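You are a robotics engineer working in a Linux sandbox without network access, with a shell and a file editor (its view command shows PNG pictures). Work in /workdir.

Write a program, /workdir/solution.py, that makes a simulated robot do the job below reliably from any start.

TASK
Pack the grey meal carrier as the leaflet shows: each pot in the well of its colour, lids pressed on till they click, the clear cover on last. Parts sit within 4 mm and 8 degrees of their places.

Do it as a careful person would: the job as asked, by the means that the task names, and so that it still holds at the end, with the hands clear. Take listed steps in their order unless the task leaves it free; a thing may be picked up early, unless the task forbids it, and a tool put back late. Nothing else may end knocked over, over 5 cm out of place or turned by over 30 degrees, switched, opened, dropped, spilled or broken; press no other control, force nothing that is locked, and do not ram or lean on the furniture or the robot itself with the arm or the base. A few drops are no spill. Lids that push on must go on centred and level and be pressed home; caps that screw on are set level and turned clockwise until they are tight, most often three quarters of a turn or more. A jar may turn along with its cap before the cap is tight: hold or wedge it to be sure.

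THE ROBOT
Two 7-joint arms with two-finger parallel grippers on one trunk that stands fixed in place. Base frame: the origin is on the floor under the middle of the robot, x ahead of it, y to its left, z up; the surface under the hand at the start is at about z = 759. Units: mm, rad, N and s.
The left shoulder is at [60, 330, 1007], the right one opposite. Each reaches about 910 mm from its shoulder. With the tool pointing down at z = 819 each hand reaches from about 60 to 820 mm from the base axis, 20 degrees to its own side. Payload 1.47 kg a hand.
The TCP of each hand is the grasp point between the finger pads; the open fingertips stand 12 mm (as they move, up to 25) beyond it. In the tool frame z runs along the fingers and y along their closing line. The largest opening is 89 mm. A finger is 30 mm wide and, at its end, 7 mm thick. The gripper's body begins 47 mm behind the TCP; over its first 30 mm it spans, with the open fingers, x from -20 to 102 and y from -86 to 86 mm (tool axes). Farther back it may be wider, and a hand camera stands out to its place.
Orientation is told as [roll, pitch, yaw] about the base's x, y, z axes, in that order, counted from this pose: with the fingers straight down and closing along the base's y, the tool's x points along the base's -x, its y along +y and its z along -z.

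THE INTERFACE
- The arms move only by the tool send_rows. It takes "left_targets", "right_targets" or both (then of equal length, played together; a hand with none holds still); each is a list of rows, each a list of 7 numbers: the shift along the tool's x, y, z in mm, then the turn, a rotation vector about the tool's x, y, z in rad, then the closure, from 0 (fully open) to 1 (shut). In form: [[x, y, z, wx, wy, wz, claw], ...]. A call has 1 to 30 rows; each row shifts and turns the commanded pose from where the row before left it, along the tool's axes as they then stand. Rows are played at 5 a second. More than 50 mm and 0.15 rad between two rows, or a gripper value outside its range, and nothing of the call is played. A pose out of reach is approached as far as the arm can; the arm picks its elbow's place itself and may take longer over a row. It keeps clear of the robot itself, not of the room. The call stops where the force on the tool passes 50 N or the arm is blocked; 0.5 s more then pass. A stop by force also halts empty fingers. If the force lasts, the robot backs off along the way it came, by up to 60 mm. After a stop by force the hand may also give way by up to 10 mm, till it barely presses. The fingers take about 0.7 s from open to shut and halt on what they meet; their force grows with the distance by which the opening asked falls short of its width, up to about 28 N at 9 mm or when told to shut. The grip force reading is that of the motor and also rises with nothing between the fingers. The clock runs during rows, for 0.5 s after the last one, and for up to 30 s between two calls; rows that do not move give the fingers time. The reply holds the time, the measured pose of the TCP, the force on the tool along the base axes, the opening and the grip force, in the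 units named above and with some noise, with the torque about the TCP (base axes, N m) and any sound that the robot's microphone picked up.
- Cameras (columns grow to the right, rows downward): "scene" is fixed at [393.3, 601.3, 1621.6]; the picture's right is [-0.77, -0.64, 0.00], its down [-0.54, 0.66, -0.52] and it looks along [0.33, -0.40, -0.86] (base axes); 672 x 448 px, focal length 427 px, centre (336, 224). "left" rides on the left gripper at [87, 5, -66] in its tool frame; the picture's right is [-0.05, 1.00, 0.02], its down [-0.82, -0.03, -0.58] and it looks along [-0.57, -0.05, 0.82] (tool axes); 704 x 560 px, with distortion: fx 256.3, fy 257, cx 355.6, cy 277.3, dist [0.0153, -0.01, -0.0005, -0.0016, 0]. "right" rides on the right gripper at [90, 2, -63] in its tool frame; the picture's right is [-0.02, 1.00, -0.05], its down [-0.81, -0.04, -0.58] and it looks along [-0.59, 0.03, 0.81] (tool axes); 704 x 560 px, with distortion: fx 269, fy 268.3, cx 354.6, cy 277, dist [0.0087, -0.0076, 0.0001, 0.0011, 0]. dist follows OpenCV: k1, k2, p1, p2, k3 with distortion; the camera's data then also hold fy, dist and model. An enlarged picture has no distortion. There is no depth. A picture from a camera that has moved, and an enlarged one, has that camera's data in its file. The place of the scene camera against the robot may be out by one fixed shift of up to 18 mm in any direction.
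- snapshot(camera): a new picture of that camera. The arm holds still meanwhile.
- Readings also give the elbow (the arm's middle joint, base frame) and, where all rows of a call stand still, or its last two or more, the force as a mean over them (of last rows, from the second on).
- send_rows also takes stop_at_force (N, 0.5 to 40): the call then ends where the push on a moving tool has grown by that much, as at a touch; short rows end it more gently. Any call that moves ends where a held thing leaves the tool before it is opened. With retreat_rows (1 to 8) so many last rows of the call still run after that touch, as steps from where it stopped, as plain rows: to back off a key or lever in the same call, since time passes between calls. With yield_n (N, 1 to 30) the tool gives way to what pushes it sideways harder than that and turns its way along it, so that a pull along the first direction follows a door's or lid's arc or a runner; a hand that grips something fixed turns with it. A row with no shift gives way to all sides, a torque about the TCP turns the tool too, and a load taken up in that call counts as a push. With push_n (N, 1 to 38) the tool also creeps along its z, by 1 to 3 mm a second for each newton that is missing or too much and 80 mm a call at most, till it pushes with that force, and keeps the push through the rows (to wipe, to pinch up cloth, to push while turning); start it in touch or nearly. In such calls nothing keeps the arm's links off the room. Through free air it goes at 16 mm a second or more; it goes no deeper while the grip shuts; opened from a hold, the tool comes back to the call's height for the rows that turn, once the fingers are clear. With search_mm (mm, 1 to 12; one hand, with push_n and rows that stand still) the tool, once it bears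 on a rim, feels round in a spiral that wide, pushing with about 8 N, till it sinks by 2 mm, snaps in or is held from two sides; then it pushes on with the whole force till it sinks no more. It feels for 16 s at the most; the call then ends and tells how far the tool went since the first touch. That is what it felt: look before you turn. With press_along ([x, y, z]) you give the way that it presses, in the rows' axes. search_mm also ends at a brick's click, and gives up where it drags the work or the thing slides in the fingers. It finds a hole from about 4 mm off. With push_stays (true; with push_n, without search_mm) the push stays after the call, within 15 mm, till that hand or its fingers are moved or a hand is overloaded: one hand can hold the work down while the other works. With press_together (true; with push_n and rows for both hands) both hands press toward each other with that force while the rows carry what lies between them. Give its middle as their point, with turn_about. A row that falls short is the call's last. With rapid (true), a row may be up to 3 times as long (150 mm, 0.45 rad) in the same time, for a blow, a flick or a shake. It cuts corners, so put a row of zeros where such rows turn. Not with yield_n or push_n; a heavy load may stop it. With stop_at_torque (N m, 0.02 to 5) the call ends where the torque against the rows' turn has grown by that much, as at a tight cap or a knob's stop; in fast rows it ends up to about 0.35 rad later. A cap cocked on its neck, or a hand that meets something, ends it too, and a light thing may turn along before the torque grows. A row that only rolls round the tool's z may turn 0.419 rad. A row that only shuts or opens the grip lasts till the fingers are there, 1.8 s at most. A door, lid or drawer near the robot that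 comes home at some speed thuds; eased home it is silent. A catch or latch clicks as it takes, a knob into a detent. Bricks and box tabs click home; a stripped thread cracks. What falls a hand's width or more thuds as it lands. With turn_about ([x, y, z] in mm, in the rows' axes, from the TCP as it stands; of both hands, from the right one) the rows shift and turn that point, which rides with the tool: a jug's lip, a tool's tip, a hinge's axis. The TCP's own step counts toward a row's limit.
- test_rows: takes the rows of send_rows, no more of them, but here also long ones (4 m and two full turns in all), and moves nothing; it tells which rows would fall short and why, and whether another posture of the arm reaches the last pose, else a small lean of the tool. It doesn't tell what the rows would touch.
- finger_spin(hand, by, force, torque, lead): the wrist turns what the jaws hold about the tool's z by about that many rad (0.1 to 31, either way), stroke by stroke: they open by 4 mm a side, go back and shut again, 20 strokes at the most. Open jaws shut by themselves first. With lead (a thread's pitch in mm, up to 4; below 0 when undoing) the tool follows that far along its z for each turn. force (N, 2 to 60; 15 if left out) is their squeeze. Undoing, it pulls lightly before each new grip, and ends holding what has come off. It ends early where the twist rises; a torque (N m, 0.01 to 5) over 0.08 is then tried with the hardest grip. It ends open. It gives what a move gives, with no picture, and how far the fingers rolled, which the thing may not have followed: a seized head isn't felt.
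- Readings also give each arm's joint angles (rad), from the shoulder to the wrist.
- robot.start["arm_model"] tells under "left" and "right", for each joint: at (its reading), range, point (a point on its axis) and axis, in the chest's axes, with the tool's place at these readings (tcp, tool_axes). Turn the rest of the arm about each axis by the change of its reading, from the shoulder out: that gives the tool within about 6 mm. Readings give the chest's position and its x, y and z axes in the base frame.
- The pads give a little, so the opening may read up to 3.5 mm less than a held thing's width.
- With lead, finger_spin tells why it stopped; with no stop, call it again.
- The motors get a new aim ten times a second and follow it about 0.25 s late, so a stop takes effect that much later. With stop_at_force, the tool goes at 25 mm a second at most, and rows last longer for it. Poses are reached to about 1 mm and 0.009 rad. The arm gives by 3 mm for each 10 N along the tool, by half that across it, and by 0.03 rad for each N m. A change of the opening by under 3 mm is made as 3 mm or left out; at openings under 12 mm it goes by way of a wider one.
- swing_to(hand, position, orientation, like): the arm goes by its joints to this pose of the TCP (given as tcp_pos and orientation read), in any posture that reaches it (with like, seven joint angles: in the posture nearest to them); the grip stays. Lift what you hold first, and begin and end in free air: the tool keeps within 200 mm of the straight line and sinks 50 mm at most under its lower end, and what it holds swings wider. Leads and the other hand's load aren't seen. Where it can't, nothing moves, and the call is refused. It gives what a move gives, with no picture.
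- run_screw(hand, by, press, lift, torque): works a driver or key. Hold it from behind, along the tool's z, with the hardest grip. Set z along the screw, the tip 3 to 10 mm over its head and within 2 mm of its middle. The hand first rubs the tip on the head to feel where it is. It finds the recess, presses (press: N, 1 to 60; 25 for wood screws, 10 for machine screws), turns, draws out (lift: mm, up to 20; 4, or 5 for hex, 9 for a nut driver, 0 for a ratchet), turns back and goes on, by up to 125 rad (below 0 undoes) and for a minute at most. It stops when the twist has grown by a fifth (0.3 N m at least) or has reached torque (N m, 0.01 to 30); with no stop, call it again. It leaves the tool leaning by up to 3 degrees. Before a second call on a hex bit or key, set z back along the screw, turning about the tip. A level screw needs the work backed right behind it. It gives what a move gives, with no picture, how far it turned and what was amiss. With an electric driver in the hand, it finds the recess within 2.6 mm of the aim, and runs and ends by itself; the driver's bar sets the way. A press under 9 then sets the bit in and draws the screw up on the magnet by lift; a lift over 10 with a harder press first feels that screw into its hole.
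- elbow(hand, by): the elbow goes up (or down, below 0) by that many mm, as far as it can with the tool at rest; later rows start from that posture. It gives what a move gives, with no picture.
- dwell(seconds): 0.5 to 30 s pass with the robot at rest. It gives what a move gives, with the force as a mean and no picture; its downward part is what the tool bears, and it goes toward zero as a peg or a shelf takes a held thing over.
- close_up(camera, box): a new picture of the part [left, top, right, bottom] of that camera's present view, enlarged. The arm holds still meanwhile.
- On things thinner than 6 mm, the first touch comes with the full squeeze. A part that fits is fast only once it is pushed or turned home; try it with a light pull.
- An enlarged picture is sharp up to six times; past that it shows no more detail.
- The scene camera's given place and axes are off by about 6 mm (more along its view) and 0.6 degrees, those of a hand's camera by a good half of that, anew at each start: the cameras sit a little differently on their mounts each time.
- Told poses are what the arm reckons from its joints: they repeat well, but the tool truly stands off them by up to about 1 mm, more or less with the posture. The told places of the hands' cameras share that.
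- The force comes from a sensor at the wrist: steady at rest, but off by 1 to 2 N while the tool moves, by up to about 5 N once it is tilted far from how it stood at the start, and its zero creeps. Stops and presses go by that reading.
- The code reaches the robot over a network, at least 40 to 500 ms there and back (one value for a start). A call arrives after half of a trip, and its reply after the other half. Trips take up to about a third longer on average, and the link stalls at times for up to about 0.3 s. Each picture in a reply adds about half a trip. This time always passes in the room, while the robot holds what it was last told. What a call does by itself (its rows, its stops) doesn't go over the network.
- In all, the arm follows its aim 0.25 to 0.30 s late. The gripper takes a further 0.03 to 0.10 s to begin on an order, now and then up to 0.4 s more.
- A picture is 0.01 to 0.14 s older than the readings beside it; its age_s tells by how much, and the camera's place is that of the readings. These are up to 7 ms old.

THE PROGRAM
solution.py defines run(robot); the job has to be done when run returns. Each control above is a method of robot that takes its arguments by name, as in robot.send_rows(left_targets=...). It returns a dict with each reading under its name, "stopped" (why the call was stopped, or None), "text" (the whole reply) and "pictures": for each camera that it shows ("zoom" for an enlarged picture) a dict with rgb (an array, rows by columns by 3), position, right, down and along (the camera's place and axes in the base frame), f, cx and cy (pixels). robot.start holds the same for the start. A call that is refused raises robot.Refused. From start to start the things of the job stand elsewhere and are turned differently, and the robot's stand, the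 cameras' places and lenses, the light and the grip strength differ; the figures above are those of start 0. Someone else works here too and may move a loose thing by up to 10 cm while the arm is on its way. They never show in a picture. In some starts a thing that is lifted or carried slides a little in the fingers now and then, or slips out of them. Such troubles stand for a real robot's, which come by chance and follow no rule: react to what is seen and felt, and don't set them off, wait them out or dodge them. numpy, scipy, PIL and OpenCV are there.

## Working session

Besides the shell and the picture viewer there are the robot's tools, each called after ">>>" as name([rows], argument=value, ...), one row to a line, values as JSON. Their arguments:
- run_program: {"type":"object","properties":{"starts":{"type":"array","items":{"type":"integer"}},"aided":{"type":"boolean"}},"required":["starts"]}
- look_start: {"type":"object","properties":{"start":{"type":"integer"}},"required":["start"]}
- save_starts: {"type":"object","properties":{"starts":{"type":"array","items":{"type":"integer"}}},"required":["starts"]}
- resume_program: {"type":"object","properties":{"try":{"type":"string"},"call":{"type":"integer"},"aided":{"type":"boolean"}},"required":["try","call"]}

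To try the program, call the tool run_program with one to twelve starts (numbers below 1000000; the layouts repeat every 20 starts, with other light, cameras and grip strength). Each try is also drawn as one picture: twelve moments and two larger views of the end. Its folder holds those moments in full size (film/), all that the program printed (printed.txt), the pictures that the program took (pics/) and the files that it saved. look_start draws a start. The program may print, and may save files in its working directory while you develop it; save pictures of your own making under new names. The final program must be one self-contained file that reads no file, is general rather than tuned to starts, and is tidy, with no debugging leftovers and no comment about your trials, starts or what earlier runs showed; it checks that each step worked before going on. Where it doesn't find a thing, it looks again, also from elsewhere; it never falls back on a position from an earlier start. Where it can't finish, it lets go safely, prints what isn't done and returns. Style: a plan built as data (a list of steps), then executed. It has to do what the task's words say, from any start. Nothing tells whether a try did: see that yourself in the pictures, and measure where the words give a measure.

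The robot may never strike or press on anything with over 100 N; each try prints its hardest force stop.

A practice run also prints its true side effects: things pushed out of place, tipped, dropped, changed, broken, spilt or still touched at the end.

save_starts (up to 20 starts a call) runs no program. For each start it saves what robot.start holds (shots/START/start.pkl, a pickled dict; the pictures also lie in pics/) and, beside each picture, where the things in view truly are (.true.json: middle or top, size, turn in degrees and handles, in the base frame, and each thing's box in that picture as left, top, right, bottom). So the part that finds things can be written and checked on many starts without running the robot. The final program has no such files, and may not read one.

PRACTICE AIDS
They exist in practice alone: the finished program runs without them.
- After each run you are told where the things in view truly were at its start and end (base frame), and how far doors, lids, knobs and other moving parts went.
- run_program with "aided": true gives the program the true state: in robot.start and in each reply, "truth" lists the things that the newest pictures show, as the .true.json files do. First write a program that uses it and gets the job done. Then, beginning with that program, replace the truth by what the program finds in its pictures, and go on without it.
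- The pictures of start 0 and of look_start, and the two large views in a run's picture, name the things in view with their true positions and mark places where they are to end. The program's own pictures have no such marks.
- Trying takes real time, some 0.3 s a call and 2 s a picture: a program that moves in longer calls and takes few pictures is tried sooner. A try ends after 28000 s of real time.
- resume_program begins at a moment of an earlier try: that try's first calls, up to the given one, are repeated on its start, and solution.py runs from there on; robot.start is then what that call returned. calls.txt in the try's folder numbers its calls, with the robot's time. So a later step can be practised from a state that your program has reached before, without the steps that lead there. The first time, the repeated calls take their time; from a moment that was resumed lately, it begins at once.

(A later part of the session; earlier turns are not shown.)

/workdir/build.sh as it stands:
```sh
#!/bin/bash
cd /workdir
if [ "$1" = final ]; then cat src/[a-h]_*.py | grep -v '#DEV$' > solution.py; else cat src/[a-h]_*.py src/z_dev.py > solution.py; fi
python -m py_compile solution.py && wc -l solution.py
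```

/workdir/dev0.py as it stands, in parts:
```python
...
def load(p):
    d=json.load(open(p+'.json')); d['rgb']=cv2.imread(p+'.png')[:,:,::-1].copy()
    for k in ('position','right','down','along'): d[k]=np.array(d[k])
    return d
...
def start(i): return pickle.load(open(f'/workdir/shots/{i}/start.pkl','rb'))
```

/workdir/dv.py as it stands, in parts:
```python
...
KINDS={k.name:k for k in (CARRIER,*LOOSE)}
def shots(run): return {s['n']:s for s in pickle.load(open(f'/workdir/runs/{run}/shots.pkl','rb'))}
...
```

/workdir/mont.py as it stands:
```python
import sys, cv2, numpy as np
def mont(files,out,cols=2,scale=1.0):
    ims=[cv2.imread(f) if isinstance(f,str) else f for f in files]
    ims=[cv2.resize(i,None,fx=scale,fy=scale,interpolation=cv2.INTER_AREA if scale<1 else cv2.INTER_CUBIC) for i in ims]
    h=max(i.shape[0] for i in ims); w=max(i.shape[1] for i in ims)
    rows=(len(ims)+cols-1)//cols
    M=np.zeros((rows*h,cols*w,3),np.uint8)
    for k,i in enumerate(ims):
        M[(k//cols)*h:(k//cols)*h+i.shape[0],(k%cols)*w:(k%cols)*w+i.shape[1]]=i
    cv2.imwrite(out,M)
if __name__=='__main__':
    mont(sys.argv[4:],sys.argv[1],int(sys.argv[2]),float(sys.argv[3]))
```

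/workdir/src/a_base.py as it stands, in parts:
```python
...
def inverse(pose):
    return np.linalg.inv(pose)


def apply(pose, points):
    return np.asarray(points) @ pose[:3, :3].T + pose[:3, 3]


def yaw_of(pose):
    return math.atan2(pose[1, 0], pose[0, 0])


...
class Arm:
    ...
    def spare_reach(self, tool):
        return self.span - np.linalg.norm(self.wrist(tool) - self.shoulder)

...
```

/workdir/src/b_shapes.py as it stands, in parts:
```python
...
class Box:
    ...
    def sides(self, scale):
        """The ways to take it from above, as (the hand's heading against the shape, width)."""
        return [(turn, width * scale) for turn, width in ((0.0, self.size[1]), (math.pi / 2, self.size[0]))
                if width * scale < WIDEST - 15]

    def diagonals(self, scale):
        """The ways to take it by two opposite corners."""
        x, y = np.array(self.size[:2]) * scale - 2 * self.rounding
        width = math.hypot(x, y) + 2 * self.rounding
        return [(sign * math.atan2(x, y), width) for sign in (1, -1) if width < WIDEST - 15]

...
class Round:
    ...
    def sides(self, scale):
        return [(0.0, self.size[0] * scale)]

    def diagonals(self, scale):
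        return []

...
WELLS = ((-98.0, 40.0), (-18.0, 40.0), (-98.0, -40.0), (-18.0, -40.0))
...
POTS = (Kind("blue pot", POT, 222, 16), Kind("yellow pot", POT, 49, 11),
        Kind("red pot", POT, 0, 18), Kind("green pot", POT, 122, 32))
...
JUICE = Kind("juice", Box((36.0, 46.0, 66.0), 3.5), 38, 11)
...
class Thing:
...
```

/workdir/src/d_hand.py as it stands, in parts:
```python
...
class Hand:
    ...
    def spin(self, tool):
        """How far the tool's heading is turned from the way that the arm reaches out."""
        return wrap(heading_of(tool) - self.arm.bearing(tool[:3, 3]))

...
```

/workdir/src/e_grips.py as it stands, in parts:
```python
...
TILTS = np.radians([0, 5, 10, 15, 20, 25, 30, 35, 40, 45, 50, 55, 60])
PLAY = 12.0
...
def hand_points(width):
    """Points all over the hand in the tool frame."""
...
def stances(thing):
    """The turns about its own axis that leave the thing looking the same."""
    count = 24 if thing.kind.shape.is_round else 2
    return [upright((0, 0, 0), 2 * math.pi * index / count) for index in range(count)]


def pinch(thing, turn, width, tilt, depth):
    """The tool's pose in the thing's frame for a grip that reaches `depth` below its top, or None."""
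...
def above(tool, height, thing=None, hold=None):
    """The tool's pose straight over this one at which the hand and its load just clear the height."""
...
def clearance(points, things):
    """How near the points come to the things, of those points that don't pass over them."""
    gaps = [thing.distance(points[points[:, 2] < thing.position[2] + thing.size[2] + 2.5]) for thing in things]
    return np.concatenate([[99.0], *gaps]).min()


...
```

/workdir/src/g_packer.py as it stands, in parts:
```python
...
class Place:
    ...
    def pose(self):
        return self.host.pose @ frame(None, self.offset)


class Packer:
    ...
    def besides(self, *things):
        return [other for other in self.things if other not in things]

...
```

>>> run_program(starts=[0,1,2,4,5,6], aided=true)

```text
start 0: the program ran to its end; ended at 112 s after 63 calls; force stops 0; side effects: none; picture: runs/012_start0/film.png
truly, at the start (base frame, mm): meal carrier middle [675.0, 195.0, 778.0], turned -95.0 degrees; portion pot middle [520.0, 53.0, 787.0], turned -73.0 degrees; portion pot middle [852.0, -131.0, 787.0], turned -115.0 degrees; portion pot middle [855.0, -14.0, 787.0], turned -73.0 degrees; portion pot middle [714.0, -42.0, 787.0], turned -102.0 degrees; cold pack middle [546.0, 278.0, 790.0], turned -5.0 degrees; apple juice brick middle [537.0, 156.0, 792.0], turned 19.0 degrees; oatcake packet middle [711.0, -140.0, 785.0], turned -134.0 degrees; carrier cover middle [654.0, 478.0, 796.0], turned -10.0 degrees; portion lid middle [551.0, -64.0, 764.0], turned -103.0 degrees; portion lid middle [519.0, -152.0, 764.0], turned -74.0 degrees; portion lid middle [662.0, 6.0, 764.0], turned -93.0 degrees; portion lid middle [621.0, -141.0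, 764.0], turned -97.0 degrees
truly, at the end (base frame, mm): meal carrier middle [675.0, 195.0, 778.0], turned -95.0 degrees; portion pot middle [520.0, 53.0, 787.0], turned -73.0 degrees; portion pot middle [852.0, -131.0, 787.0], turned -115.0 degrees; portion pot middle [855.0, -14.0, 787.0], turned -73.0 degrees; portion pot middle [714.0, -42.0, 787.0], turned -102.0 degrees; cold pack middle [542.0, 270.0, 790.0], turned -4.0 degrees; apple juice brick middle [537.0, 156.0, 792.0], turned 19.0 degrees; oatcake packet middle [711.0, -140.0, 785.0], turned -134.0 degrees; carrier cover middle [654.0, 478.0, 796.0], turned -10.0 degrees; portion lid middle [551.0, -64.0, 764.0], turned -103.0 degrees; portion lid middle [519.0, -152.0, 764.0], turned -74.0 degrees; portion lid middle [662.0, 6.0, 764.0], turned -93.0 degrees; portion lid middle [621.0, -141.0, 764.0], turned -97.0 degrees
not done: cold pack into the carrier

start 1: the program ran to its end; ended at 410 s after 190 calls; force stops 0; side effects: none; picture: runs/012_start1/film.png
truly, at the start (base frame, mm): meal carrier middle [713.0, 114.0, 776.0], turned -96.0 degrees; portion pot middle [526.0, 12.0, 785.0], turned -91.0 degrees; portion pot middle [534.0, 86.0, 785.0], turned -107.0 degrees; portion pot middle [694.0, -148.0, 785.0], turned -91.0 degrees; portion pot middle [692.0, -256.0, 785.0], turned -94.0 degrees; cold pack middle [585.0, 197.0, 788.0], turned 3.0 degrees; apple juice brick middle [913.0, -164.0, 790.0], turned 58.0 degrees; oatcake packet middle [863.0, -104.0, 783.0], turned -137.0 degrees; carrier cover middle [699.0, 380.0, 795.0], turned -10.0 degrees; portion lid middle [573.0, -74.0, 762.0], turned -65.0 degrees; portion lid middle [547.0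, -229.0, 762.0], turned -119.0 degrees; portion lid middle [664.0, -83.0, 762.0], turned -76.0 degrees; portion lid middle [625.0, -208.0, 762.0], turned -110.0 degrees
truly, at the end (base frame, mm): meal carrier middle [714.0, 114.0, 776.0], turned -96.0 degrees; portion pot middle [764.0, 206.0, 797.0], turned -37.0 degrees; portion pot middle [756.0, 127.0, 797.0], turned -141.0 degrees; portion pot middle [685.0, 215.0, 797.0], turned -111.0 degrees; portion pot middle [676.0, 137.0, 797.0], turned -40.0 degrees; cold pack middle [710.0, 68.0, 800.0], turned 84.0 degrees; apple juice brick middle [913.0, -164.0, 790.0], turned 58.0 degrees; oatcake packet middle [863.0, -104.0, 783.0], turned -137.0 degrees; carrier cover middle [699.0, 380.0, 795.0], turned -10.0 degrees; portion lid middle [756.0, 127.0, 823.0], turned -100.0 degrees; portion lid middle [764.0, 206.0, 823.0], turned -108.0 degrees; portion lid middle [685.0, 215.0, 823.0], turned 10.0 degrees; portion lid middle [676.0, 137.0, 823.0], turned -85.0 degrees
not done: juice into the carrier

start 2: the program ran to its end; ended at 485 s after 268 calls; force stops 0; side effects: none; picture: runs/012_start2/film.png
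truly, at the start (base frame, mm): meal carrier middle [700.0, 137.0, 773.0], turned -82.0 degrees; portion pot middle [521.0, 18.0, 782.0], turned -93.0 degrees; portion pot middle [881.0, -143.0, 782.0], turned -116.0 degrees; portion pot middle [849.0, -213.0, 782.0], turned -81.0 degrees; portion pot middle [711.0, -85.0, 782.0], turned -60.0 degrees; cold pack middle [554.0, 227.0, 785.0], turned 12.0 degrees; apple juice brick middle [565.0, 107.0, 787.0], turned 19.0 degrees; oatcake packet middle [717.0, -231.0, 780.0], turned -109.0 degrees; carrier cover middle [719.0, 405.0, 792.0], turned -6.0 degrees; portion lid middle [534.0, -58.0, 760.0], turned -108.0 degrees; portion lid middle [514.0, -212.0, 760.0], turned -74.0 degrees; portion lid middle [612.0, -68.0, 760.0], turned -121.0 degrees; portion lid middle [639.0, -192.0, 760.0], turned -65.0 degrees
truly, at the end (base frame, mm): meal carrier middle [702.0, 137.0, 773.0], turned -83.0 degrees; portion pot middle [729.0, 238.0, 794.0], turned -72.0 degrees; portion pot middle [740.0, 159.0, 794.0], turned -109.0 degrees; portion pot middle [650.0, 228.0, 794.0], turned -60.0 degrees; portion pot middle [659.0, 149.0, 794.0], turned -83.0 degrees; cold pack middle [709.0, 92.0, 797.0], turned 97.0 degrees; apple juice brick middle [751.0, 40.0, 799.0], turned 98.0 degrees; oatcake packet middle [680.0, 30.0, 792.0], turned -82.0 degrees; carrier cover middle [702.0, 137.0, 822.0], turned -83.0 degrees; portion lid middle [659.0, 149.0, 820.0], turned -99.0 degrees; portion lid middle [729.0, 238.0, 820.0], turned -26.0 degrees; portion lid middle [650.0, 228.0, 820.0], turned -97.0 degrees; portion lid middle [740.0, 159.0, 820.0], turned -57.0 degrees

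start 4: the program ran to its end; ended at 513 s after 259 calls; force stops 0; side effects: none; picture: runs/012_start4/film.png
truly, at the start (base frame, mm): meal carrier middle [686.0, 134.0, 777.0], turned -99.0 degrees; portion pot middle [684.0, -239.0, 786.0], turned -98.0 degrees; portion pot middle [518.0, 27.0, 786.0], turned -96.0 degrees; portion pot middle [865.0, -141.0, 786.0], turned -68.0 degrees; portion pot middle [524.0, 128.0, 786.0], turned -113.0 degrees; cold pack middle [572.0, 234.0, 789.0], turned -20.0 degrees; apple juice brick middle [716.0, -65.0, 791.0], turned -39.0 degrees; oatcake packet middle [792.0, -187.0, 784.0], turned -31.0 degrees; carrier cover middle [688.0, 428.0, 795.0], turned -12.0 degrees; portion lid middle [537.0, -99.0, 764.0], turned -107.0 degrees; portion lid middle [523.0, -207.0, 764.0], turned -108.0 degrees; portion lid middle [604.0, -52.0, 764.0], turned -121.0 degrees; portion lid middle [624.0, -171.0, 764.0], turned -107.0 degrees
truly, at the end (base frame, mm): meal carrier middle [687.0, 134.0, 777.0], turned -99.0 degrees; portion pot middle [741.0, 222.0, 797.0], turned -98.0 degrees; portion pot middle [729.0, 145.0, 797.0], turned -134.0 degrees; portion pot middle [664.0, 234.0, 797.0], turned -46.0 degrees; portion pot middle [652.0, 157.0, 797.0], turned -137.0 degrees; cold pack middle [680.0, 90.0, 800.0], turned -99.0 degrees; apple juice brick middle [706.0, 31.0, 802.0], turned -99.0 degrees; oatcake packet middle [638.0, 41.0, 795.0], turned -99.0 degrees; carrier cover middle [689.0, 134.0, 825.0], turned -99.0 degrees; portion lid middle [652.0, 157.0, 823.0], turned -146.0 degrees; portion lid middle [729.0, 145.0, 823.0], turned -71.0 degrees; portion lid middle [741.0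, 222.0, 823.0], turned -112.0 degrees; portion lid middle [664.0, 234.0, 823.0], turned -40.0 degrees

start 5: the program ran to its end; ended at 509 s after 273 calls; force stops 0; side effects: none; picture: runs/012_start5/film.png
truly, at the start (base frame, mm): meal carrier middle [685.0, 201.0, 785.0], turned -87.0 degrees; portion pot middle [724.0, -16.0, 794.0], turned -97.0 degrees; portion pot middle [526.0, 101.0, 794.0], turned -80.0 degrees; portion pot middle [726.0, -125.0, 794.0], turned -141.0 degrees; portion pot middle [836.0, -13.0, 794.0], turned -123.0 degrees; cold pack middle [512.0, 288.0, 797.0], turned 16.0 degrees; apple juice brick middle [543.0, 186.0, 799.0], turned 2.0 degrees; oatcake packet middle [836.0, -167.0, 792.0], turned -87.0 degrees; carrier cover middle [671.0, 464.0, 804.0], turned -1.0 degrees; portion lid middle [550.0, -10.0, 772.0], turned -104.0 degrees; portion lid middle [532.0, -114.0, 772.0], turned -72.0 degrees; portion lid middle [619.0, -36.0, 772.0], turned -57.0 degrees; portion lid middle [625.0, -129.0, 772.0], turned -78.0 degrees
truly, at the end (base frame, mm): meal carrier middle [687.0, 201.0, 785.0], turned -87.0 degrees; portion pot middle [721.0, 297.0, 806.0], turned -110.0 degrees; portion pot middle [725.0, 219.0, 806.0], turned -107.0 degrees; portion pot middle [643.0, 294.0, 806.0], turned -108.0 degrees; portion pot middle [647.0, 215.0, 806.0], turned -102.0 degrees; cold pack middle [689.0, 156.0, 809.0], turned 93.0 degrees; apple juice brick middle [727.0, 101.0, 811.0], turned -87.0 degrees; oatcake packet middle [658.0, 100.0, 804.0], turned -88.0 degrees; carrier cover middle [687.0, 200.0, 833.0], turned -87.0 degrees; portion lid middle [721.0, 297.0, 831.0], turned -119.0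 degrees; portion lid middle [725.0, 219.0, 831.0], turned -87.0 degrees; portion lid middle [643.0, 294.0, 831.0], turned -25.0 degrees; portion lid middle [647.0, 215.0, 831.0], turned -90.0 degrees

start 6: the program ran to its end; ended at 534 s after 266 calls; force stops 0; side effects: none; picture: runs/012_start6/film.png
truly, at the start (base frame, mm): meal carrier middle [731.0, 140.0, 779.0], turned -83.0 degrees; portion pot middle [764.0, -182.0, 788.0], turned -87.0 degrees; portion pot middle [856.0, -23.0, 788.0], turned -62.0 degrees; portion pot middle [573.0, 24.0, 788.0], turned -95.0 degrees; portion pot middle [731.0, -113.0, 788.0], turned -114.0 degrees; cold pack middle [592.0, 241.0, 790.0], turned -19.0 degrees; apple juice brick middle [613.0, 94.0, 792.0], turned 2.0 degrees; oatcake packet middle [820.0, -263.0, 786.0], turned -100.0 degrees; carrier cover middle [725.0, 401.0, 797.0], turned -7.0 degrees; portion lid middle [582.0, -133.0, 766.0], turned -119.0 degrees; portion lid middle [554.0, -234.0, 766.0], turned -98.0 degrees; portion lid middle [627.0, -52.0, 766.0], turned -93.0 degrees; portion lid middle [642.0, -199.0, 766.0], turned -103.0 degrees
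truly, at the end (base frame, mm): meal carrier middle [731.0, 139.0, 779.0], turned -83.0 degrees; portion pot middle [756.0, 235.0, 799.0], turned -6.0 degrees; portion pot middle [768.0, 160.0, 799.0], turned 4.0 degrees; portion pot middle [682.0, 226.0, 799.0], turned -43.0 degrees; portion pot middle [693.0, 152.0, 799.0], turned -136.0 degrees; cold pack middle [736.0, 96.0, 802.0], turned -83.0 degrees; apple juice brick middle [776.0, 48.0, 804.0], turned 97.0 degrees; oatcake packet middle [710.0, 40.0, 797.0], turned -82.0 degrees; carrier cover middle [733.0, 140.0, 825.0], turned -83.0 degrees; portion lid middle [693.0, 152.0, 824.0], turned -112.0 degrees; portion lid middle [682.0, 226.0, 824.0], turned -62.0 degrees; portion lid middle [756.0, 235.0, 824.0], turned -86.0 degrees; portion lid middle [768.0, 160.0, 824.0], turned -110.0 degrees
```

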